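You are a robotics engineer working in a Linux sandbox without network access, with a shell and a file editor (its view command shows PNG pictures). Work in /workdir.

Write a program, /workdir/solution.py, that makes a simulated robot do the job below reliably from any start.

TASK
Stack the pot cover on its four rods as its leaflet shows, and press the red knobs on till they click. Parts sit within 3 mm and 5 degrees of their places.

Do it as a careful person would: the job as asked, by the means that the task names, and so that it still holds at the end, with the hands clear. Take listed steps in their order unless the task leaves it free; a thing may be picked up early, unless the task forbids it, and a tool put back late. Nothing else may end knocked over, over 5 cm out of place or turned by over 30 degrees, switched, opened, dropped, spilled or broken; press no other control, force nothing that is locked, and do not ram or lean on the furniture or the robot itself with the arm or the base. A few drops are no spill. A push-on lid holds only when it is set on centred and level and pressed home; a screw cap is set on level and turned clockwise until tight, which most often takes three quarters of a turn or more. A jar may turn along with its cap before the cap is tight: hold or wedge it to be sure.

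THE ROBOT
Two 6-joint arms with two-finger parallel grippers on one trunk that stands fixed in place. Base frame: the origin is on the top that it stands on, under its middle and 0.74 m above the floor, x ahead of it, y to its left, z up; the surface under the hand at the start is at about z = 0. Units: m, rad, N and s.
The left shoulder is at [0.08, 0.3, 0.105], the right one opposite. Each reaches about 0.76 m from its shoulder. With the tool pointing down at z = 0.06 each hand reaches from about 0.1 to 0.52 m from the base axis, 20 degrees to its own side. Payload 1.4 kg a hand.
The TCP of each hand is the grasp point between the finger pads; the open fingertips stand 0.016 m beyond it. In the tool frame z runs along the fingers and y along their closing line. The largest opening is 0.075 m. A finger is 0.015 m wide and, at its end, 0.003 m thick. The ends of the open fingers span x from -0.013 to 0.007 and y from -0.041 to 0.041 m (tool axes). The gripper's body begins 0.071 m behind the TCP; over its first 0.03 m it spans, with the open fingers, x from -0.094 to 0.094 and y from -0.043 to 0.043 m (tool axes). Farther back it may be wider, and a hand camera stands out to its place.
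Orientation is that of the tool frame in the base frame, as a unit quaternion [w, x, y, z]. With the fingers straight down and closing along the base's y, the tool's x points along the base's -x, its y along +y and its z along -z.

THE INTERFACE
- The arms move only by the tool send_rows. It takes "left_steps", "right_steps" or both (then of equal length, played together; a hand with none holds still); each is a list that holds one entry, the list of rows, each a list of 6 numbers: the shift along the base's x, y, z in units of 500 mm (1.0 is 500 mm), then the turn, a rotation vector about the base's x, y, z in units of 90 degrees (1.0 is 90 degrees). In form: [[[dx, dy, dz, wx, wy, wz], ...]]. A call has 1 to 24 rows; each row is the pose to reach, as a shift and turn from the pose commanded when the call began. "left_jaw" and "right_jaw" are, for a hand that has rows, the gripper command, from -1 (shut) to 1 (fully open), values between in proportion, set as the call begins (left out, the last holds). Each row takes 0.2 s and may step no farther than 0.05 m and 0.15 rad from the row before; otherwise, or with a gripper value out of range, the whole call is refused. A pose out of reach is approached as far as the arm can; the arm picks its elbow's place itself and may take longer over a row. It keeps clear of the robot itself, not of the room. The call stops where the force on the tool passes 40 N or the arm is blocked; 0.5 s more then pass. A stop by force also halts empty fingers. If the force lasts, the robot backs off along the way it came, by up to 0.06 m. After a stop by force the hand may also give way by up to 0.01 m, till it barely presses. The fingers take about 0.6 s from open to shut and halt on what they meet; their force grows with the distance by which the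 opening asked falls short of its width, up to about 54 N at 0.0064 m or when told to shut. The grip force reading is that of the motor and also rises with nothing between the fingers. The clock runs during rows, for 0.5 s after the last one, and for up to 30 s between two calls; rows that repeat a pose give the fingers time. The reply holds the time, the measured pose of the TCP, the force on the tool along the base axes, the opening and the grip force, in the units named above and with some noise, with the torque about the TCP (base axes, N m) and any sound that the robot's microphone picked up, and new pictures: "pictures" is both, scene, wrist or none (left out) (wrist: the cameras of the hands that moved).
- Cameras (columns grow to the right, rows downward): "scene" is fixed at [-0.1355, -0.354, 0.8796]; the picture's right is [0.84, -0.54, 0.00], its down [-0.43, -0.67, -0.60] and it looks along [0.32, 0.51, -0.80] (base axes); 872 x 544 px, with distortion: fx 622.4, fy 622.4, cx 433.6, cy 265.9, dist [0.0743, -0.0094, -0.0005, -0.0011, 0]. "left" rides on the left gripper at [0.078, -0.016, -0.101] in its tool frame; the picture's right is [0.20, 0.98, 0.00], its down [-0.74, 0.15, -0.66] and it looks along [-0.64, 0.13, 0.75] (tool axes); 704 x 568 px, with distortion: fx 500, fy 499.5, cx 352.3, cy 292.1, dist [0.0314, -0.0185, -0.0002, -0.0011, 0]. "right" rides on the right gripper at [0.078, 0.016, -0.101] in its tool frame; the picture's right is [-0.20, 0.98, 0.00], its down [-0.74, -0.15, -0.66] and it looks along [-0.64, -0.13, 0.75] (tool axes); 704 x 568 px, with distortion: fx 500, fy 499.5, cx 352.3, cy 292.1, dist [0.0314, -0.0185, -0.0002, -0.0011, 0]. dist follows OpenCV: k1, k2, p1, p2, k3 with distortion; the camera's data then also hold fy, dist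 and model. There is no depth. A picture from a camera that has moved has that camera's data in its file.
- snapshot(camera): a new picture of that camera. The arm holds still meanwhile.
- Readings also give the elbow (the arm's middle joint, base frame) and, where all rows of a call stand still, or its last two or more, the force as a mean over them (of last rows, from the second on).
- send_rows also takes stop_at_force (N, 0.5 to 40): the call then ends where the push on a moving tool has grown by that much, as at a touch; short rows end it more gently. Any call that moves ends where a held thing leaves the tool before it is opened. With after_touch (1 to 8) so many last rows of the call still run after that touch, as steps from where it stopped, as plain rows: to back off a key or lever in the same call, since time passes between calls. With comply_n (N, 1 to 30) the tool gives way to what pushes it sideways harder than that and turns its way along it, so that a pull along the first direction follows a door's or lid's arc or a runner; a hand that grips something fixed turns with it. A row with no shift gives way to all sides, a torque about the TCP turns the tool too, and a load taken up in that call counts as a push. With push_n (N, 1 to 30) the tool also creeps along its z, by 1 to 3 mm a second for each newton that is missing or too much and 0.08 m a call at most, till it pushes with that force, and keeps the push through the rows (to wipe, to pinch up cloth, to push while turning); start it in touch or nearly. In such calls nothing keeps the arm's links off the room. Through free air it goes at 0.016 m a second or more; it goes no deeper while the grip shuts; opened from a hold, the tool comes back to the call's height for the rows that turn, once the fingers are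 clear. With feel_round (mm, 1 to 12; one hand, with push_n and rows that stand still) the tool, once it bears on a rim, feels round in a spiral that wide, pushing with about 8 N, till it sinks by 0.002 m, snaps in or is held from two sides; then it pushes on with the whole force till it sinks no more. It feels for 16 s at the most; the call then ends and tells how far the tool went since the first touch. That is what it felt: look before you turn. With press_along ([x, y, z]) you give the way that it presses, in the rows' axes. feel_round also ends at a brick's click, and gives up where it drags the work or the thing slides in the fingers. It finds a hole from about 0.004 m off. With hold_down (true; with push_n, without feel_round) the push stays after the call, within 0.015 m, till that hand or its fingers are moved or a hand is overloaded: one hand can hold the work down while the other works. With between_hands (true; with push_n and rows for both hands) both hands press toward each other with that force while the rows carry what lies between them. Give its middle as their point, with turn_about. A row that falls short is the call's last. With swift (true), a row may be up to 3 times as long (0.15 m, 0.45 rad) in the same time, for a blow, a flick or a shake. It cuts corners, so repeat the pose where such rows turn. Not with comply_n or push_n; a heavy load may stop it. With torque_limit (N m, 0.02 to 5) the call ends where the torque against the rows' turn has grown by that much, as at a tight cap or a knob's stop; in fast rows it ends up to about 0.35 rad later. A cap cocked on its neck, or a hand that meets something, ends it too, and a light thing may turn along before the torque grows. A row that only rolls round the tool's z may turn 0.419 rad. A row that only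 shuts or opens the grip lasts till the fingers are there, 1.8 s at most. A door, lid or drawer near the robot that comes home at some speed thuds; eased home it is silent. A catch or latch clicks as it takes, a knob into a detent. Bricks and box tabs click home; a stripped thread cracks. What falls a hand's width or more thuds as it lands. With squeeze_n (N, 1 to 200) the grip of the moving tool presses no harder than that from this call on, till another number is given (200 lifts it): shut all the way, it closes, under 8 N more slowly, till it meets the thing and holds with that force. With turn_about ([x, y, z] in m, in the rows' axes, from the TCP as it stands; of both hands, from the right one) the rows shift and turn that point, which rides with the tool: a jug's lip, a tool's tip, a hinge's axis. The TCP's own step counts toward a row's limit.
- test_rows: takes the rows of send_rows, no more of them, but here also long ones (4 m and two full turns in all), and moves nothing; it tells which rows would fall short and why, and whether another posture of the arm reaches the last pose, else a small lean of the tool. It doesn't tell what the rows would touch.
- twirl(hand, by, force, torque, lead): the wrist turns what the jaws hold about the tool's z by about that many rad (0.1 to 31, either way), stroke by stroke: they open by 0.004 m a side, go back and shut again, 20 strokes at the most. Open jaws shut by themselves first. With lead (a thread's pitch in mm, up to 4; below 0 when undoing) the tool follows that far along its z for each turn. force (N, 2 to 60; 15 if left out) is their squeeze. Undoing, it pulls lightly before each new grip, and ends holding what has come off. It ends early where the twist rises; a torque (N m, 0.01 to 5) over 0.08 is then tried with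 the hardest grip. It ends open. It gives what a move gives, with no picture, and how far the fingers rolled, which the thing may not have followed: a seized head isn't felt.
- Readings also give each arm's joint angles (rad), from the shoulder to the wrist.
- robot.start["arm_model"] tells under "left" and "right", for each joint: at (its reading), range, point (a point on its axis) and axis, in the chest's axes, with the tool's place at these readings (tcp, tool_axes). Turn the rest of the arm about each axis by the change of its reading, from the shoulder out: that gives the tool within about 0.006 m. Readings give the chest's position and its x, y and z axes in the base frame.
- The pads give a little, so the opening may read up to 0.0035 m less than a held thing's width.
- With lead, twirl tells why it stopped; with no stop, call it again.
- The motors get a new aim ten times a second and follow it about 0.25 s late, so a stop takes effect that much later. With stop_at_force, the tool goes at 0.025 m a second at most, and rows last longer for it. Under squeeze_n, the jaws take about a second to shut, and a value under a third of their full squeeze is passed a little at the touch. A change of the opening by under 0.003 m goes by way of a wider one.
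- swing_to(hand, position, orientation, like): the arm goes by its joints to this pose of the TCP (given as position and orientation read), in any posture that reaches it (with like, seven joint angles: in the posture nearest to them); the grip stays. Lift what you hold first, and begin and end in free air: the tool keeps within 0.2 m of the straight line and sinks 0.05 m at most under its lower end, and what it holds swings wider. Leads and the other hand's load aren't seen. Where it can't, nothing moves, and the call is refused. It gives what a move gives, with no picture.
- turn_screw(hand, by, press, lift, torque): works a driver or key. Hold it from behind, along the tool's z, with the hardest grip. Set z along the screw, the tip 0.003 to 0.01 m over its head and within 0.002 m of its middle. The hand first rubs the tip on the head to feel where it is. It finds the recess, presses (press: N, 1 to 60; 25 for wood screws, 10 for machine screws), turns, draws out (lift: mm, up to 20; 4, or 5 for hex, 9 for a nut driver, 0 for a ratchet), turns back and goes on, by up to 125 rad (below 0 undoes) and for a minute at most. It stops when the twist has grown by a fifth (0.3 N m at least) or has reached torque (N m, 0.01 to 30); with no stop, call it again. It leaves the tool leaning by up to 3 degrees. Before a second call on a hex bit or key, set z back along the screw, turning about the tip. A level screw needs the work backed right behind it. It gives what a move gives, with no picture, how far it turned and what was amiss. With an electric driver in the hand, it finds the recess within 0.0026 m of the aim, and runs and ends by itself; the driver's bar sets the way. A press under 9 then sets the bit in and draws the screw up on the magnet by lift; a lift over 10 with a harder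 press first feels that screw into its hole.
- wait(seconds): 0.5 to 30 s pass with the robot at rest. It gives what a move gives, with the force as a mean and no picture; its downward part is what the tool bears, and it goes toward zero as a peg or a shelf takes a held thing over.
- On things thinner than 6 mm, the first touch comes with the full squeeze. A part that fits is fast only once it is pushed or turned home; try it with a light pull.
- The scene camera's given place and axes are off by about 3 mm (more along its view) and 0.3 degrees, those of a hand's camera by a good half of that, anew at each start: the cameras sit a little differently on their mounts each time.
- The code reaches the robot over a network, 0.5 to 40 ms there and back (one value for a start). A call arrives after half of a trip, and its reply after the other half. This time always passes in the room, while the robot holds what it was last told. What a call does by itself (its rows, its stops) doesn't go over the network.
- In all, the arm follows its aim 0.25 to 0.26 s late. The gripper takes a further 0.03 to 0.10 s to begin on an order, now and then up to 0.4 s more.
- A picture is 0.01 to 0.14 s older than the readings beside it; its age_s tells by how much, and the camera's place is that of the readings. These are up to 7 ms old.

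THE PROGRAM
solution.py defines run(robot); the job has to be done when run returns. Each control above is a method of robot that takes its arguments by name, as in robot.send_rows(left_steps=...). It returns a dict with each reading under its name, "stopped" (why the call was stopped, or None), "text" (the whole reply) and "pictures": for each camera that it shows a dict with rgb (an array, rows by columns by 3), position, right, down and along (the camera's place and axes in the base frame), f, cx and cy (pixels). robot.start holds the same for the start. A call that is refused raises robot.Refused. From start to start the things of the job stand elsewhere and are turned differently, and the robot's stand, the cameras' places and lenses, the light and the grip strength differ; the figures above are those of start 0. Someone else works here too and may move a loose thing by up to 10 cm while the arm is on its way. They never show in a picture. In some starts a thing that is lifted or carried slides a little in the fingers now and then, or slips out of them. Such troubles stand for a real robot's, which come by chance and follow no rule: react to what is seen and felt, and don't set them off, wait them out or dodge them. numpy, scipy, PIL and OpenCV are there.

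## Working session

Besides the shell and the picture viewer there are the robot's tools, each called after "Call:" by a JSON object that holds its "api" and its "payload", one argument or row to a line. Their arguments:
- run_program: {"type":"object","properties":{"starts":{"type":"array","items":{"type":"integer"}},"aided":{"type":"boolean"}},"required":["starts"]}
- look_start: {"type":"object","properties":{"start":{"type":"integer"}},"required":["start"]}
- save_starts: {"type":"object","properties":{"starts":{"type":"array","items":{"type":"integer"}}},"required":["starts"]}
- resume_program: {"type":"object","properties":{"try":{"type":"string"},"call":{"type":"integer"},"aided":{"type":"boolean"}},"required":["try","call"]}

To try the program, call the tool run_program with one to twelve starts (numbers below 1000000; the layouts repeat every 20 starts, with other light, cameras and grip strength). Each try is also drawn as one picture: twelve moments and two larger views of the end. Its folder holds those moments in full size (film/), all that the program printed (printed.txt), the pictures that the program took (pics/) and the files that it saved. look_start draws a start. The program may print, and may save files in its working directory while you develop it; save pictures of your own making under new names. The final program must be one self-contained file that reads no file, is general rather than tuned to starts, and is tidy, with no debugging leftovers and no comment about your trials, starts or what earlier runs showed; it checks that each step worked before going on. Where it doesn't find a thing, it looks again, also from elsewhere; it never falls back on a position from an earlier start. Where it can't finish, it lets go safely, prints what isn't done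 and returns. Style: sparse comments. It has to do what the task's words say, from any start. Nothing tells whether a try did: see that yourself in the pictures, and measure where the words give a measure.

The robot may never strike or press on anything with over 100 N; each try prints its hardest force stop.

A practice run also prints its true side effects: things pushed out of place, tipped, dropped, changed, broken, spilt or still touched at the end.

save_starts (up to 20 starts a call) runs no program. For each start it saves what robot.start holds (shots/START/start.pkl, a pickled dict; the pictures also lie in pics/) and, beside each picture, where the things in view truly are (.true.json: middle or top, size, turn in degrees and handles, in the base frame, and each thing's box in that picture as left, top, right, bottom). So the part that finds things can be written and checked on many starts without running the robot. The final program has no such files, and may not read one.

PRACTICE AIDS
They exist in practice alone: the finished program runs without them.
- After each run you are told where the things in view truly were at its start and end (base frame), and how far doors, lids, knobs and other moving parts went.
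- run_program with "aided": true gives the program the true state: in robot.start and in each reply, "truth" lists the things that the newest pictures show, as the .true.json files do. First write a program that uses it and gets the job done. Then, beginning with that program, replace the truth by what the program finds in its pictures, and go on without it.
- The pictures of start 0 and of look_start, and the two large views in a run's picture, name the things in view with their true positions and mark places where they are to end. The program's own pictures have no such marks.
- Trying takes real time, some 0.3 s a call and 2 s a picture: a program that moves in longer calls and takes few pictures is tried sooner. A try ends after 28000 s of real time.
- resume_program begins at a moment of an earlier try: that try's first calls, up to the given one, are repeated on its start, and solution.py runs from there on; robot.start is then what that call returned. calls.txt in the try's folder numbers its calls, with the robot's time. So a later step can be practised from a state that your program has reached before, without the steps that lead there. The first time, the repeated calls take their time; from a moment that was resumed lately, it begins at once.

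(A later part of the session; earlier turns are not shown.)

```bash
cd /workdir && cat src/60_arm.py src/20_kin.py
```

```text
# ---------------------------------------------------------------- an arm

OPEN = 0.075
CLEAR = 0.03
SLIDE_ROOM = 0.02
LINK_RADII = (0.042, 0.040, 0.050, 0.036, 0.040, 0.032, 0.036)


class Trouble(Exception):
    """A step did not go as it should."""


class Arm:
    def __init__(self, robot, name, world):
        self.robot, self.name, self.world = robot, name, world
        self.side = 1 if name == 'left' else -1
        self.chain = Chain(robot.start['arm_model'][name], np.array(robot.start['chest position']))
        self.calibration = Calibration(self.chain)
        self.other = None
        self.held = self.in_hand = self.as_gripped = self.hold_match = None
        self.lost = None
        self.clicked = False
        self.way_out = []
        self.q = np.zeros(6)
        self.read(robot.start)
        self.command = self.reading
        self.calibration.note_mount(inv(self.reading) @ given_pose(robot.start['pictures'][name]))
        self.outlook = View(robot.start['pictures'][name], None, None, [])
        self.rest = np.array([0, -0.35, 1.75, 1.45, 0, 0])

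    def read(self, reply):
        self.time = reply['time_s']
        self.reading = self.chain.pose(self.chain.angles(reply[self.name + '_joint angles']))
        self.reading[:3, 3] = reply[self.name + '_position']
        before, self.q = self.q, self.chain.solve(self.reading)[0]
        self.calibration.note_turn(self.q[0] - before[0])
        self.opening = reply[self.name + '_gripper_width']
        self.force = np.array(reply.get(self.name + '_mean force', reply[self.name + '_force']))  # DBG

    @property
    def pose(self):
        return self.calibration.tool(self.q)

    def bones(self, q):
        """Ends of the links, from the foot to the hand, and of the wrist's motor."""
        joints = self.chain.joints(q)
        frame = about(Z, q[..., 0]) @ about(Y, q[..., 1:4].sum(-1) - np.pi)
        shoulder, elbow, knuckle, wrist = np.moveaxis(joints, -2, 0)
        crook = elbow + 0.05 * np.cross(unit(knuckle - elbow), frame[..., :3, 1])
        palm = wrist - 0.055 * (frame @ about(X, q[..., 4]))[..., :3, 2]
        foot = np.broadcast_to(self.chain.base * [1, 1, 0], shoulder.shape)
        return [(foot, shoulder), (shoulder, elbow), (elbow, crook), (crook, knuckle), (knuckle, wrist),
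                (wrist, palm), (wrist, wrist + 0.07 * frame[..., :3, 0])]

    def links(self, q):
        return [beam(a, b, r) for (a, b), r in zip(self.bones(q), LINK_RADII)]

    def at_rest(self):
        hand = Box.spanning([-0.1, -0.07, -0.13], [0.11, 0.07, 0.02], self.chain.pose(self.rest))
        return self.links(self.rest) + [hand]

    def choose_rest(self):
        """Turns the resting posture as far outward as the walls allow."""
        q = np.array([[self.side * heading, *self.rest[1:]] for heading in np.linspace(0.8, 0, 5)])
        self.rest = q[self.room(q, OPEN, cap=CLEAR).argmax()]

    def solids(self):
        return [box.corners() for box in self.links(self.q)] + list(
            carry(self.pose, hand_solids(self.opening, self.side)))

    def room(self, q, opening, load=None, without=(), cap=0.04):
        """Clearance of the arm and its load at each of the joint readings, the other arm at rest."""
        local = hand_skin(round(opening, 3), self.side)
        margins = np.clip(0.1 * (FINGER[0][0] - local[:, 2]), 0, 0.005)
        if load is not None:
            local, margins = np.vstack([local, load]), np.r_[margins, np.full(len(load), SLIDE_ROOM)]
        hand = carry(self.calibration.tool(q), local)
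        bones = self.bones(q)
        counts = (6, 2, 7, 2, 2, 2)
        balls = np.concatenate([np.linspace(a, b, n + 1, axis=1)[:, 1:] for (a, b), n in zip(bones[1:], counts)], 1)
        boxes = self.world.obstacles(without) + self.other.at_rest()
        own = [distance_to_segment(hand[:, ::4], *bone).min(1) - 0.055 for bone in bones[:2]]
        return np.minimum.reduce([clearance(hand, margins, boxes, cap),
                                  clearance(balls, np.repeat(LINK_RADII[1:], counts) + 0.01, boxes, cap)] + own)

    def crowding(self, tools):
        """How far the hand intrudes on the space round the arms' feet, from which the robot may hold it back."""
        hand = carry(tools, hand_skin(OPEN, self.side)[::3])
        feet = [distance_to_segment(hand, arm.chain.base - 0.1 * Z, arm.chain.base + 0.06 * Z)
                for arm in (self, self.other)]
        return np.maximum(0.075 - np.min(feet, (0, 2)), 0)

    def load(self):
        return None if self.held is None else carry(self.in_hand, self.held.skin)

    def rows(self, poses):
        return [(gap(self.command, np.array(poses)) / ([0.5] * 3 + [np.pi / 2] * 3)).tolist()]

    def send(self, poses, opening=None, **options):
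        """Plays the poses, given as the motors read them."""
        if opening is not None:
            options[self.name + '_jaw'] = float(np.clip(2 * opening / OPEN - 1, -1, 1))
        try:
            reply = self.robot.send_rows(**{self.name + '_steps': self.rows(poses)}, **options)
        except self.robot.Refused as refusal:
            raise Trouble(f'a move was refused: {refusal}') from refusal
        self.read(reply)
        self.other.read(reply)
        self.clicked |= any(word in str(reply.get('heard')) for word in ('snap', 'click'))
        self.command = self.reading if reply['stopped'] else poses[-1]
        if self.held is not None and self.opening < 0.02:
            self.held, self.lost = None, Part(self.held.kind, self.pose)
            raise Trouble(f'the {self.lost.name} has left the fingers')
        return reply

    def follow(self, poses, opening=None):
        """Plays poses through free air. If the arm does not get there, it backs off the way it came."""
        way, fault = np.array([self.command, *poses]), None
        for within in (0.005, 0.008):
            for chunk in np.array_split(poses, -(-len(poses) // 24)):
                fault = fault or self.send(chunk, opening)['stopped']
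            miss = gap(way[-1], self.reading)
            if not fault and np.linalg.norm(miss[:3]) < within and np.linalg.norm(miss[3:]) < 7 * within:
                self.command = nudged(self.command, 0.15 * miss)
                return
            trace('  short', mm(miss))  # DBG
            self.command = self.reading
            poses = self.straight(way[-1])
        reached = np.linalg.norm(gap(self.reading, way) * [1, 1, 1, 0.2, 0.2, 0.2], axis=1).argmin()
        self.send(self.straight(way[max(reached - 2, 0)]))
        raise Trouble(f'the {self.name} arm {fault or "fell short"}')

    def spaced(self, corners, steps):
        """Joint readings along a path, in steps of one length or of one for each stretch."""
        fine = np.vstack([np.linspace(a, b, 25) for a, b in zip(corners, corners[1:])])
        poses = self.chain.pose(fine)
        d = gap(poses[:-1], poses[1:])
        lengths = np.maximum(np.linalg.norm(d[:, :3], axis=1), np.linalg.norm(d[:, 3:], axis=1) / 3)
        rows = np.r_[0, np.cumsum(lengths / np.broadcast_to(steps, len(corners) - 1).repeat(25)[1:])]
        marks = np.linspace(0, rows[-1], int(rows[-1]) + 2)[1:]
        return np.array([np.interp(marks, rows, column) for column in fine.T]).T

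    def way_clear(self, q, opening):
        """Joint readings that climb from a tight place into the open."""
        way, room = [q], self.room(q[None], opening, self.load())[0]
        while room < CLEAR and len(way) < 15:
            across = about(Z, way[-1][0])[:3, 1]
            steps = np.array([[*0.012 * unit([x, y, z]), *pitch * across] for x, y, z, pitch
                              in itertools.product((0, -1, 1), (0, -1, 1), (2, 0.4), (0, -0.04, 0.04))])
            options, slack = self.chain.solve(nudged(self.chain.pose(way[-1]), steps))
            rooms = self.room(options, opening, self.load())
            best = (rooms + 0.4 * steps[:, 2] - 0.07 * np.abs(steps[:, 3:] @ across) + np.minimum(slack, 0.04)).argmax()
            if slack[best] < 0 or rooms[best] < min(room, 0.004):
                break
            way.append(options[best])
            room = rooms[best]
        return way

    def crossing(self, start, goal, opening, detours):
        """The shortest path found that keeps clear, or the clearest one, and by how much it keeps clear."""
        ends = self.room(np.array([start, goal]), opening, self.load())
        random = np.random.default_rng(0)
        paths = [[start, goal]]
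        for k in range(detours):
            spread = np.array([0.3, 0.25, 0.25, 0.3, 0.3, 0.5]) * random.uniform(0.1, 1.2)
            lift = np.array([0, -0.35, -0.15, -0.1, 0, 0]) * random.uniform(0.1, 1.5)
            vias = [start + f * (goal - start) + lift + spread * random.normal(size=6)
                    for f in ((0.5,), (0.15, 0.85), (0.0, 1.0))[k % 3]]
            paths.append([start, *np.clip(vias, self.chain.limits[0] + 0.1, self.chain.limits[1] - 0.1), goal])
        best = (None, -np.inf)
        for path in sorted(paths, key=lambda p: np.linalg.norm(np.diff(p, axis=0), axis=1).sum()):
            q = self.spaced(path, 0.02)
            solved, slack = self.chain.solve(self.chain.pose(q))
            if np.abs(solved - q).max() > 1e-3 or (slack[2:] < 0).any():
                continue
            gone = np.arange(1, len(q) + 1)
            need = np.minimum(CLEAR, np.minimum(ends[0] + 0.003 * gone, ends[1] + 0.003 * gone[::-1])) - 0.005
            spare = (self.room(q, opening, self.load()) - need).min()
            if spare > best[1]:
                best = (path, spare)
            if spare >= 0:
                break
        return best

    def route(self, goal, opening=None):
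        """Poses that lead to the joint readings, the more slowly the less room there is."""
        start = np.clip(self.chain.solve(self.command)[0], *self.chain.limits)
        opening = max(self.opening, opening or 0)
        path, spare = self.crossing(start, goal, opening, 0)
        if spare < 0:
            out, back = self.way_clear(start, opening), self.way_clear(goal, opening)
            path, spare = self.crossing(out[-1], back[-1], opening, 120)
            if spare < -0.012:
                raise Trouble(f'no clear way for the {self.name} arm')
            path = out[:-1] + path + back[-2::-1]
        q = np.vstack([start, self.spaced(path, 0.012)])
        room = self.room(q, opening, self.load())
        if room.min() < min(room[0], room[-1], 0.006) - 0.003:
            raise Trouble(f'no clear way for the {self.name} arm')
        return self.chain.pose(self.spaced(q, np.clip(room[1:] + 0.008, 0.014, 0.042)))

    def travel(self, goal, opening=None):
        self.other.park()
        self.follow(self.route(goal, opening), opening)

    def go(self, true, opening=None):
        self.travel(self.calibration.solve(true)[0], opening)

    def go_near(self, true):
        self.travel(self.way_clear(self.calibration.solve(true)[0], self.opening)[-1])

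    def park(self):
        if np.abs(self.rest - self.q).max() > 0.05:
            self.follow(self.route(self.rest))

    def straight(self, *aims, step=0.02):
        poses = []
        for start, aim in zip((self.command,) + aims, aims):
            d = gap(start, aim)
            count = int(max(np.linalg.norm(d[:3]), np.linalg.norm(d[3:]) / 3) / step) + 1
            poses += [nudged(start, d * k / count) for k in range(1, count + 1)]
        return np.array(poses)

    def aim(self, true):
        return self.chain.pose(self.calibration.solve(true)[0])

    def glide(self, *way, step=0.02):
        self.follow(self.straight(*map(self.aim, way), step=step))

    def settle(self, true, within):
        """Leads the command on until friction lets the tool reach the pose."""
        for _ in range(4):
            miss = gap(self.reading, self.aim(true))
            trace('  settle', mm(miss))  # DBG
            if np.linalg.norm(miss[:2]) < within and np.abs(miss[2:] * [0.3, 0.04, 0.04, 0.07]).max() < within:
                return
            self.send(self.straight(nudged(self.command, miss)))

    def ease(self, way, force, tries=3):
        """Moves slowly along poses. False if a push of that force halts the tool short of the last."""
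        for _ in range(tries):
            before = self.reading
            aims = [nudged(self.command, gap(self.reading, self.aim(true))) for true in way]
            reply = self.send(self.straight(*aims, step=0.01), stop_at_force=force)
            trace('  ease', mm(gap(self.pose, way[-1])), self.force)  # DBG
            if apart(self.pose, way[-1]) < (0.002 if reply['stopped'] else 0.004):
                return True
            if apart(before, self.reading) < 0.002:
                break
        return False

    def grip(self, opening):
        self.send([self.command], opening)

    def hold(self, part, in_hand):
        self.held, self.in_hand, self.as_gripped, self.hold_match = part, in_hand, in_hand, np.inf

    def release(self, opening):
        self.held = None
        self.grip(opening)

    def withdraw(self):
        """Leaves a tight place by the way that led there."""
        way = [pose for pose in self.way_out if pose[2, 3] > self.pose[2, 3] + 0.003]
        if way:
            self.glide(*way, step=0.014)
        self.way_out = []

    def recover(self):
        for _ in range(3):
            try:
                if self.held is not None:
                    self.send([self.command])
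                self.withdraw()
                return
            except Trouble as trouble:
                print(f'Trouble: {trouble}.')
        self.way_out = []

    def in_the_way(self, camera):
        """The solids of the robot and its load that a camera on this hand, at this pose, may have before it."""
        tool = camera @ inv(self.calibration.mount())
        boxes = self.links(self.q)[:2] + ([Box(tool @ self.in_hand, self.held.half)] if self.held else [])
        return (self.other.solids() + list(carry(tool, hand_solids(self.opening, self.side)[:-2]))
                + [box.corners() for box in boxes])

    def picture(self):
        picture = self.send([self.command], pictures='wrist')['pictures'][self.name]
        given = given_pose(picture)
        self.calibration.note_mount(inv(self.reading) @ given)
        pose, cov = self.calibration.expect(given)
        return View(picture, pose, cov, self.in_the_way(pose))

    def preview(self, q, camera):
        """The outlook that the open hand's camera would have at these joint readings."""
        self.outlook.pose = camera
        self.outlook.robot = [box.corners() for box in self.other.at_rest() + self.links(q)[:2]]
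        self.outlook.robot += list(carry(camera @ inv(self.calibration.mount()), hand_solids(OPEN, self.side)[:-2]))
        return self.outlook

    def framing(self, cameras, part):
        """For each pose of the camera, how much of the part's length it sees past the open fingers."""
        self.outlook.pose = self.calibration.mount()
        self.outlook.robot = hand_solids(OPEN, self.side)[:-2]
        spine = carry(self.outlook.pose @ inv(cameras) @ part.pose, np.linspace(-X, X, 7) * part.half[0])
        return self.outlook.shows(spine.reshape(-1, 3), pad=0.005).reshape(-1, 7).mean(1)

    def look(self):
        """A view from the hand. It checks the hold and, where it shows the floor, improves the calibration."""
        view = self.picture()
        pose = view.pose  # DBG
        if self.held is not None:
            view.robot.pop()
            self.check_hold(view)
            view.robot = self.in_the_way(view.pose)
        seen = locate_camera(view, self.world.floor, view.cov, [box.corners() for box in self.world.parts()])
        if seen is not None:
            before = self.calibration.mount()
            self.calibration.learn(view.given, *seen)
            if self.held is not None:
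                self.in_hand = self.calibration.mount() @ inv(before) @ self.in_hand
            view.robot, view.cov = self.in_the_way(view.pose), self.calibration.expect(view.given)[1]
        balance(view, self.world)
        trace('  look', len(Rec.now.views), self.name, seen is not None, round(view.floor_match, 2), mm(gap(pose, view.pose)))  # DBG
        keep_view(view, self.world, self.name, self)  # DBG
        return view

    def check_hold(self, view):
        """Measures how the part lies in the fingers."""
        tool = view.pose @ inv(self.calibration.mount())
        fit = fit_held(view, self.held, tool, self.in_hand, self.hold_match)
        trace('  in hand', fit.match, fit.share, mm(gap(self.in_hand, inv(tool) @ fit.pose)))  # DBG
        if fit.match < 0.45:
            return
        self.in_hand, self.hold_match = inv(tool) @ fit.pose, max(fit.match, 0.68)
        if self.held.is_knob:
            # A knob's size tells its distance poorly, so the grip is trusted unless the knob visibly moved.
            ray = unit(gap(self.calibration.mount(), self.in_hand)[:3])
            back = gap(self.in_hand, self.as_gripped)[:3]
            doubt = max(0.001, 0.6 * np.linalg.norm(np.cross(back, ray)))
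            self.in_hand = shift(ray * (back @ ray) / (1 + (doubt / 0.002) ** 2)) @ self.in_hand

    def viewpoints(self, target, distances, bearing=(0, -0.27, 1)):
        """Joint readings from which the camera sees the target past the fingers, and its poses."""
        bearing = unit(bearing)
        aside = about(unit(np.cross(bearing, Z)), angle_between(bearing, Z))
        ways = [(slant, azimuth) for slant in range(0, 49, 12) for azimuth in range(0, 360, 30 if slant else 360)]
        rays = np.array([about(Z, a * DEG) @ about(Y, s * DEG) @ about(Z, -a * DEG) @ DOWN for s, a in ways])
        frames = (rays[:, None] @ about(Z, np.arange(0, 360, 15) * DEG)).reshape(-1, 4, 4)
        cameras = np.concatenate([shift(target) @ frames @ shift(-d * Z) @ aside for d in distances])
        q, slack = self.calibration.solve(cameras @ inv(self.calibration.mount()), 0)
        usable = (slack > 0.12) & (np.abs(q[:, 4]) < 0.9)
        return q[usable], cameras[usable]

    def effort(self, q, start=None):
        return np.abs((q - (self.q if start is None else start)) * [1.3, 1, 1, 1, 1, 0.8]).max(-1)

    def first_clear(self, q, cost, need=0.03):
        order = np.argsort(cost)
        for batch in np.array_split(order, len(order) // 30 + 1):
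            if len(batch):
                clear = batch[self.room(q[batch], OPEN, self.load()) >= need]
                if len(clear):
                    return clear[0]
        return None
# ---------------------------------------------------------------- kinematics

DOWN = np.diag([-1.0, 1.0, -1.0, 1.0])


class Chain:
    """One arm as its motors know it: heading, three pitches, a sideways lean and a roll."""

    def __init__(self, model, chest):
        used = [0, 1, 3, 4, 5, 6]
        at = np.array(model['at'])[used]
        point = np.array(model['point'])[used] + chest
        way = np.sign(model['axis'][0][2])
        self.sign = np.array([way, 1, 1, 1, -way, -way])
        self.zero = np.array([0, 0, 0, 0, np.pi / 2, 0])
        self.used = used
        self.limits = np.sort((np.array(model['range'])[used].T - self.zero) * self.sign, 0)
        q = (at - self.zero) * self.sign
        self.base = np.r_[point[0, :2], point[1, 2]]
        ahead = np.array([np.cos(q[0]), np.sin(q[0]), 0])
        self.offset = (point[1] - self.base) @ ahead
        fore = point[3] - point[2]
        self.bend = np.arctan2(fore @ ahead, fore[2]) - q[1] - q[2]
        pitch = q[1:4].sum()
        neck = (point[4] - point[3]) @ (np.sin(pitch) * ahead + np.cos(pitch) * Z)
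        self.lengths = np.array([np.linalg.norm(point[2] - point[1]), np.linalg.norm(fore), neck])
        self.tip = np.zeros(3)
        self.tip = carry(inv(self.pose(q)), [np.array(model['tcp']) + chest])[0]

    def angles(self, reading):
        return (np.array(reading)[self.used] - self.zero) * self.sign

    def joints(self, q):
        """Places of the shoulder, the elbow and the two wrist joints."""
        pitch = np.cumsum(q[..., 1:4], -1) + [0, self.bend, 0]
        start = np.zeros(q.shape[:-1] + (1,))
        out = self.offset + np.cumsum(np.concatenate([start, self.lengths * np.sin(pitch)], -1), -1)
        up = np.cumsum(np.concatenate([start, self.lengths * np.cos(pitch)], -1), -1)
        return self.base + np.stack([out * np.cos(q[..., :1]), out * np.sin(q[..., :1]), up], -1)

    def pose(self, q):
        T = (about(Z, q[..., 0]) @ about(Y, q[..., 1:4].sum(-1) - np.pi)
             @ about(X, q[..., 4]) @ about(Z, q[..., 5]) @ DOWN)
        T[..., :3, 3] = self.joints(q)[..., 3, :] + T[..., :3, :3] @ self.tip
        return T

    def solve(self, T):
        """Joint angles for the poses, and the room left to the nearest limit (below 0: none)."""
        wrist = T[..., :3, 3] - T[..., :3, :3] @ self.tip - self.base
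        heading = np.arctan2(wrist[..., 1], wrist[..., 0])
        local = about(Z, -heading) @ T @ DOWN
        up = local[..., :3, 2]
        lean = -np.arcsin(np.clip(up[..., 1], -1, 1))
        pitch = np.arctan2(up[..., 0], up[..., 2]) + np.pi
        roll = np.arctan2(local[..., 1, 0], local[..., 1, 1])
        a, b, c = self.lengths
        radius = np.hypot(wrist[..., 0], wrist[..., 1])
        out = radius - self.offset - c * np.sin(pitch)
        high = wrist[..., 2] - c * np.cos(pitch)
        elbow = np.arccos(np.clip((out ** 2 + high ** 2 - a * a - b * b) / (2 * a * b), -1, 1))
        shoulder = np.arctan2(out, high) - np.arctan2(b * np.sin(elbow), a + b * np.cos(elbow))
        q = np.stack([heading, shoulder, elbow - self.bend,
                      pitch - shoulder - elbow + self.bend, lean, roll], -1)
        room = np.minimum(q - self.limits[0], self.limits[1] - q).min(-1)
        return q, np.minimum.reduce([room, (elbow - 0.45) / 2, 2.5 - elbow, (radius - 0.08) * 5])


class Calibration:
    """Maps joint readings to the true tool pose: zero errors, flex, the stand, the camera's mount."""

    SPREAD = np.r_[[0.012, 0.015, 0.018, 0.04, 0.045, 0.07], [0.001, 0.03, 0.04, 0.1, 0.1, 0.05],
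                   [0.012, 0.008, 0.008], [0.008, 0.015, 0.01], [0.002] * 3, [0.004] * 3]
    SCATTER = np.diag(np.r_[[0.0002] * 3, [0.001] * 3] ** 2)
    PLAY = 0.0018

    def __init__(self, chain):
        self.chain = chain
        self.values = np.zeros(len(self.SPREAD))
        self.cov = np.diag(self.SPREAD ** 2)
        self.mounts = []
        self.given_mount = np.eye(4)
        self.sights = []
        self.lag = 0.0

    def note_turn(self, angle):
        """The first joint bears no weight, so it trails its motor by its play."""
        self.lag = np.clip(self.lag - angle, -self.PLAY, self.PLAY)

    def note_mount(self, mount):
        self.mounts.append(mount)
        self.given_mount = nudged(mount, gap(mount, np.array(self.mounts)).mean(0))

    def tool(self, q, values=None):
        v = self.values if values is None else values
        joints = self.chain.joints(q)
        T = self.chain.pose(q)
        weight = joints[..., 3, :] + 0.05 * T[..., :3, 2] + 0.01 * T[..., :3, 0]
        frame = about(Z, q[..., 0]) @ about(Y, q[..., 1:4].sum(-1) - np.pi)
        axes = np.stack([frame[..., :3, 1]] * 3 + [frame[..., :3, 0], -T[..., :3, 2]], -2)
        lever = np.cross(axes, weight[..., None, :] - joints[..., [0, 1, 2, 3, 3], :])[..., 2]
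        load = np.concatenate([0 * q[..., :1], -lever], -1)
        true = self.chain.pose(q + v[..., :6] + v[..., 6:12] * load + self.lag * np.eye(6)[0])
        return nudged(shift(self.chain.base), v[..., 12:18]) @ shift(-self.chain.base) @ true

    def mount(self, values=None):
        return nudged(self.given_mount, (self.values if values is None else values)[..., 18:24])

    def camera(self, given):
        """True poses of the camera for its given ones, and their derivatives by the values."""
        q = self.chain.solve(given @ inv(self.given_mount))[0][..., None, :]
        v = self.values + np.vstack([0 * self.values, 1e-5 * np.eye(len(self.values))])
        T = self.tool(q, v) @ self.mount(v)
        slope = gap(T[..., :1, :, :], T[..., 1:, :, :]) / 1e-5
        return T[..., 0, :, :], np.swapaxes(slope, -1, -2)

    def scatter(self, slope):
        return self.SCATTER + np.outer(slope[:, 0], slope[:, 0]) * self.PLAY ** 2 / 3

    def expect(self, given):
        pose, slope = self.camera(given)
        return pose, slope @ self.cov @ slope.T + self.scatter(slope)

    def learn(self, given, seen, information):
        weight = inv(inv(information + np.eye(6)) + self.scatter(self.camera(given)[1]))
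        self.sights.append((given, seen, weight, self.lag))
        given, seen, weight, lag = map(np.array, zip(*self.sights))
        trust = np.ones(len(given))
        for step in range(4):
            pose, slope = self.camera(given)
            miss = gap(pose, seen) - slope[..., 0] * (lag - self.lag)[:, None]
            if step:
                trust = 1 / (1 + np.einsum('ni,nij,nj->n', miss, weight, miss) / 20)
            lifted = np.swapaxes(slope, 1, 2) @ weight * trust[:, None, None]
            self.cov = inv((lifted @ slope).sum(0) + np.diag(self.SPREAD ** -2))
            pull = np.einsum('nij,nj->i', lifted, miss) - self.values / self.SPREAD ** 2
            self.values = self.values + self.cov @ pull

    def solve(self, true, passes=2):
        """Joint readings at which the tool truly has these poses, and the room to the limits."""
        wanted, room = self.chain.solve(true)
        q = wanted - self.values[:6]
        for _ in range(passes):
            q = q + np.clip(wanted - self.chain.solve(self.tool(q))[0], -0.2, 0.2)
        return q, np.minimum(room, np.minimum(q - self.chain.limits[0], self.chain.limits[1] - q).min(-1))
```

```bash
cd /workdir && ls dev && ls runs | tail -30 && cat dev/hooks.py && sed -n 1,60p dev/tlay.py
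```

```text
build.py
d.py
e2.py
ed.py
hooks.py
inject.py
kin0.py
lib.py
lib_a.py
lib_b.py
lib_c.py
lib_old.py
mock.py
mont.py
par.sh
rec.py
t1.py
t10.py
t11.py
t2.py
t3.pkl
t3.py
t4.py
t5.py
t6.py
t7.py
t8.py
t9.py
tb.py
tcal.py
tcand.py
tcand2.py
tcand3.py
tcham.py
tcmp.py
tcmp2.py
tdet.py
tfl.py
tgrey.py
theld.py
thold.py
thold2.py
tin.py
tlay.py
tlie.py
tmap.py
tmiss.py
tplan.py
tplay.py
trate.py
tsearch.py
tseat.py
tseen.py
tself.py
tself2.py
tslide.py
tthread.py
twall.py
twhite.py
tz.py
u.py
016_start210
016_start211
017_start204
017_start205
017_start206
017_start210
018_start210
018_start61
018_start62
018_start63
018_start64
018_start66
018_start68
018_start69
019_start70
019_start71
019_start72
019_start73
019_start75
019_start77
019_start78
019_start79
020_start73
020_start75
020_start78
020_start80
020_start81
020_start82
020_start84
020_start88
import pickle, time, traceback
np.set_printoptions(precision=4,suppress=True,linewidth=200)
LIMIT=6000
class Rec:
    """Development wrapper: logs every call."""
    now=None
    def __init__(s, robot):
        s.r=robot; s.start=robot.start; s.Refused=robot.Refused; s.log=[]; s.t0=time.time(); s.wait=0
        s.lines=[]; s.views=[]; s.t=0; Rec.now=s; s.npic=0
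    def __getattr__(s,name):
        def call(**kw):
            if time.time()-s.t0>LIMIT or s.t>1500: raise RuntimeError('watchdog')
            t=time.time(); r=getattr(s.r,name)(**kw); s.wait+=time.time()-t
            s.t=r.get('time_s',s.t); s.last=r
            s.log.append((name,kw,{**r,'pictures':{c:{k:v for k,v in p.items() if k!='rgb'} for c,p in r['pictures'].items()}},time.time()-t))
            for l in r.get('text','').split('\n'):
                if 'leant' in l or 'out of reach' in l: trace('   NOTE:',l)
            if r.get('stopped'): trace('   stopped:',r['stopped'])
            for k in r:
                if ('sound' in k or 'heard' in k) and r[k]: trace('   sound:',k,r[k])
            return r
        return call
    def save(s,extra=None):
        pickle.dump((s.start,s.log,s.views),open('log.pkl','wb'))
        open('trace.txt','w').write('\n'.join(s.lines)+'\n')
        print('real',round(time.time()-s.t0),'waiting',round(s.wait),'sim',round(s.t),'calls',len(s.log),'views',len(s.views))
VERBOSE=[False]
def trace(*a):
    s=Rec.now
    if s and time.time()-s.t0>LIMIT+60: raise RuntimeError('watchdog')
    line=(f'[{len(s.log)} t={s.t:.0f}] ' if s else '')+' '.join(str(round(x,4)) if isinstance(x,float) else str(x) for x in a)
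    if s: s.lines.append(line)
    if VERBOSE[0]: print(line)
def mm(d): return (np.asarray(d)*1000).round(1)
def brief(p): return f'{p.kind} {mm(p.pose[:3,3])} yaw {np.arctan2(p.pose[1,0],p.pose[0,0])/DEG:.0f} tilt {p.tilt()/DEG:.0f} m {p.match:.2f} s {p.sharpness:.2f}'
def keep_view(view,world,name,arm=None):
    s=Rec.now
    if s is None: return
    s.views.append(dict(call=len(s.log),cam=name,pose=view.pose,cov=view.cov,robot=np.array(view.robot),floor=world.floor,
        loose=[(p.kind,p.pose) for p in world.loose],stacked=[(p.kind,p.pose) for p in world.stacked],
        held=None if arm is None or arm.held is None else (arm.held.kind,arm.in_hand),
        mount=None if arm is None else arm.calibration.mount(),opening=None if arm is None else arm.opening))
if 'run' in globals():
    _run=run
    def run(robot):
        robot=Rec(robot)
        try: _run(robot)
        except Exception: print(traceback.format_exc()[-1500:])
        finally: robot.save()
from tplan import *
import lib
rng=np.random.default_rng(0)
W,A=world_of(15,rng)
class J(Job):
    def __init__(s): s.world=W;s.arms=A
j=J()
for roll in (0,np.pi/2):
  for lean in (24,40,48,56,70,85,-40,-70):
    a=A[0];p=next(p for p in W.loose if p.kind=='yellow');p.failures=[('left',a.pose)]
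    a.held=p;a.in_hand=inv(about(Y,-lean*DEG)@DOWN@shift([.004,0,-.005]))@about(X,roll);t0=time.time()
    try:
        m=j.plan_held(a,'yellow');print(roll,lean,round(float(m.cost),1),brief(Part('yellow',m.goal)),round(time.time()-t0,1))
    except Trouble as e: print(roll,lean,e,round(time.time()-t0,1))
for lean in (0,30,60,90,-60,150,180):
  for z in (-.008,0,.005):
    a=A[0];p=next(p for p in W.loose if p.kind=='red');p.failures=[('left',a.pose)]
    a.held=p;a.in_hand=inv(about(Y,-lean*DEG)@DOWN@shift([.002,0,-z]));t0=time.time()
    try:
        m=j.plan_held(a,'red');print('knob',lean,z,round(float(m.cost),1),brief(Part('red',m.goal)),round(time.time()-t0,1))
    except Trouble as e: print('knob',lean,z,e,round(time.time()-t0,1))
```

```bash
cd /workdir && grep -v "settle\|at grasp\|look \|gripped\|in hand" runs/020_start81/trace.txt | cut -c1-170 | tail -50
```

```text
[196 t=507]     found white [256.9  27.8  30.7] yaw 94 tilt 13 m 0.90 s 0.70 [-2.9 -1.   3.7]
[196 t=507]     found blue [294.3   9.5  26.1] yaw 95 tilt 90 m 0.87 s 0.41 new
[196 t=507]     found red [447.6  71.9  25.7] yaw 0 tilt 0 m 0.78 s 1.30 [0.1 0.  0.2]
[196 t=507] TROUBLE no blue slat was found
[198 t=511]     found red [ 256.2 -368.3   25.4] yaw 0 tilt 0 m 0.92 s 0.49 [ 0.4  1.9 -0.4]
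[198 t=511]     found red [ 204.6 -323.6   25.8] yaw -0 tilt 0 m 0.89 s 0.51 [-0.2  6.8  0.1]
[198 t=511]     found white [ 394.7 -381.2   26.8] yaw -0 tilt 0 m 0.89 s 0.46 [ 1.2 -2.1  0. ]
[198 t=511]     found red [448.1  71.8  25.3] yaw -0 tilt 0 m 0.87 s 0.53 [ 0.5 -0.2 -0.4]
[198 t=511]     found red [ 205.2 -169.9   25.7] yaw 0 tilt 0 m 0.84 s 0.54 [-0.1  0.2  0.1]
[198 t=511] search right 25.5 of 401.5
[200 t=519]     found red [448.2  72.7  25.5] yaw -0 tilt 0 m 0.93 s 1.10 [ 0.6  0.7 -0.2]
[200 t=519]     found white [259.6  29.7  26.8] yaw 94 tilt 0 m 0.92 s 1.13 [-0.2  0.9 -0.2]
[200 t=519]     found red [ 205.5 -169.8   25.7] yaw -0 tilt 0 m 0.91 s 1.19 [0.2 0.2 0.1]
[200 t=519]     found blue [294.2   9.5  26.1] yaw 96 tilt 90 m 0.84 s 1.13 new
[200 t=519] plan None
[203 t=529]     found blue [294.2   9.5  26.2] yaw 96 tilt 90 m 0.87 s 1.62 [0.1 0.  0.1]
[203 t=529]     found white [259.5  28.9  27.1] yaw 94 tilt 0 m 0.63 s 0.67 [-0.2  0.1  0. ]
[203 t=529] TROUBLE no way was found to bring a blue slat to its place
[203 t=529] plan None
[205 t=537]     found blue [294.1   9.5  26.2] yaw 96 tilt 90 m 0.85 s 1.65 [-0.1  0.   0. ]
[205 t=537] TROUBLE no way was found to bring a blue slat to its place
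[205 t=537] plan None
[207 t=547]     found blue [294.2   9.6  26.3] yaw 96 tilt 90 m 0.86 s 1.66 [0.  0.1 0.1]
[207 t=547]     found white [259.6  29.   27.2] yaw 94 tilt 0 m 0.64 s 0.70 [-0.2  0.2  0.1]
[207 t=547] TROUBLE no way was found to bring a blue slat to its place
[207 t=547] plan None
[209 t=554]     found blue [294.2   9.7  25.9] yaw 96 tilt 90 m 0.86 s 1.69 [ 0.1  0.1 -0.4]
[209 t=554]     found white [259.6  29.1  27.2] yaw 94 tilt 0 m 0.64 s 0.71 [-0.1  0.3  0.1]
[209 t=554] TROUBLE no way was found to bring a blue slat to its place
[209 t=554] plan None
[211 t=562]     found blue [294.2   9.6  26.2] yaw 96 tilt 90 m 0.87 s 1.66 [-0.1 -0.1  0.3]
[211 t=562]     found white [259.7  29.   27.2] yaw 94 tilt 0 m 0.62 s 0.70 [-0.1  0.2  0.1]
[211 t=562] TROUBLE no way was found to bring a blue slat to its place
[211 t=562] plan None
[213 t=570]     found blue [294.2   9.6  26.2] yaw 96 tilt 90 m 0.85 s 1.66 [ 0.  -0.1 -0. ]
[213 t=570] TROUBLE no way was found to bring a blue slat to its place
[213 t=570] plan None
[215 t=577]     found blue [294.2   9.6  26.2] yaw 96 tilt 90 m 0.86 s 1.66 [-0.   0.1 -0. ]
[215 t=577]     found white [259.8  29.   26.8] yaw 94 tilt 0 m 0.61 s 0.70 [ 0.1  0.2 -0.2]
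[215 t=577] TROUBLE no way was found to bring a blue slat to its place
[215 t=577] plan None
[217 t=584]     found blue [294.2   9.7  25.8] yaw 96 tilt 90 m 0.86 s 1.69 [ 0.   0.1 -0.3]
[217 t=584] TROUBLE no way was found to bring a blue slat to its place
[217 t=584] plan None
[219 t=590]     found blue [294.2   9.5  26.2] yaw 96 tilt 90 m 0.87 s 1.67 [-0.  -0.2  0.4]
[219 t=590] TROUBLE no way was found to bring a blue slat to its place
[219 t=590] plan None
[221 t=598]     found blue [294.3   9.7  26. ] yaw 96 tilt 90 m 0.87 s 1.67 [ 0.1  0.2 -0.2]
[221 t=598]     found white [259.5  29.   27.2] yaw 94 tilt 0 m 0.62 s 0.69 [-0.2  0.2  0.2]
[221 t=598] TROUBLE no way was found to bring a blue slat to its place
```

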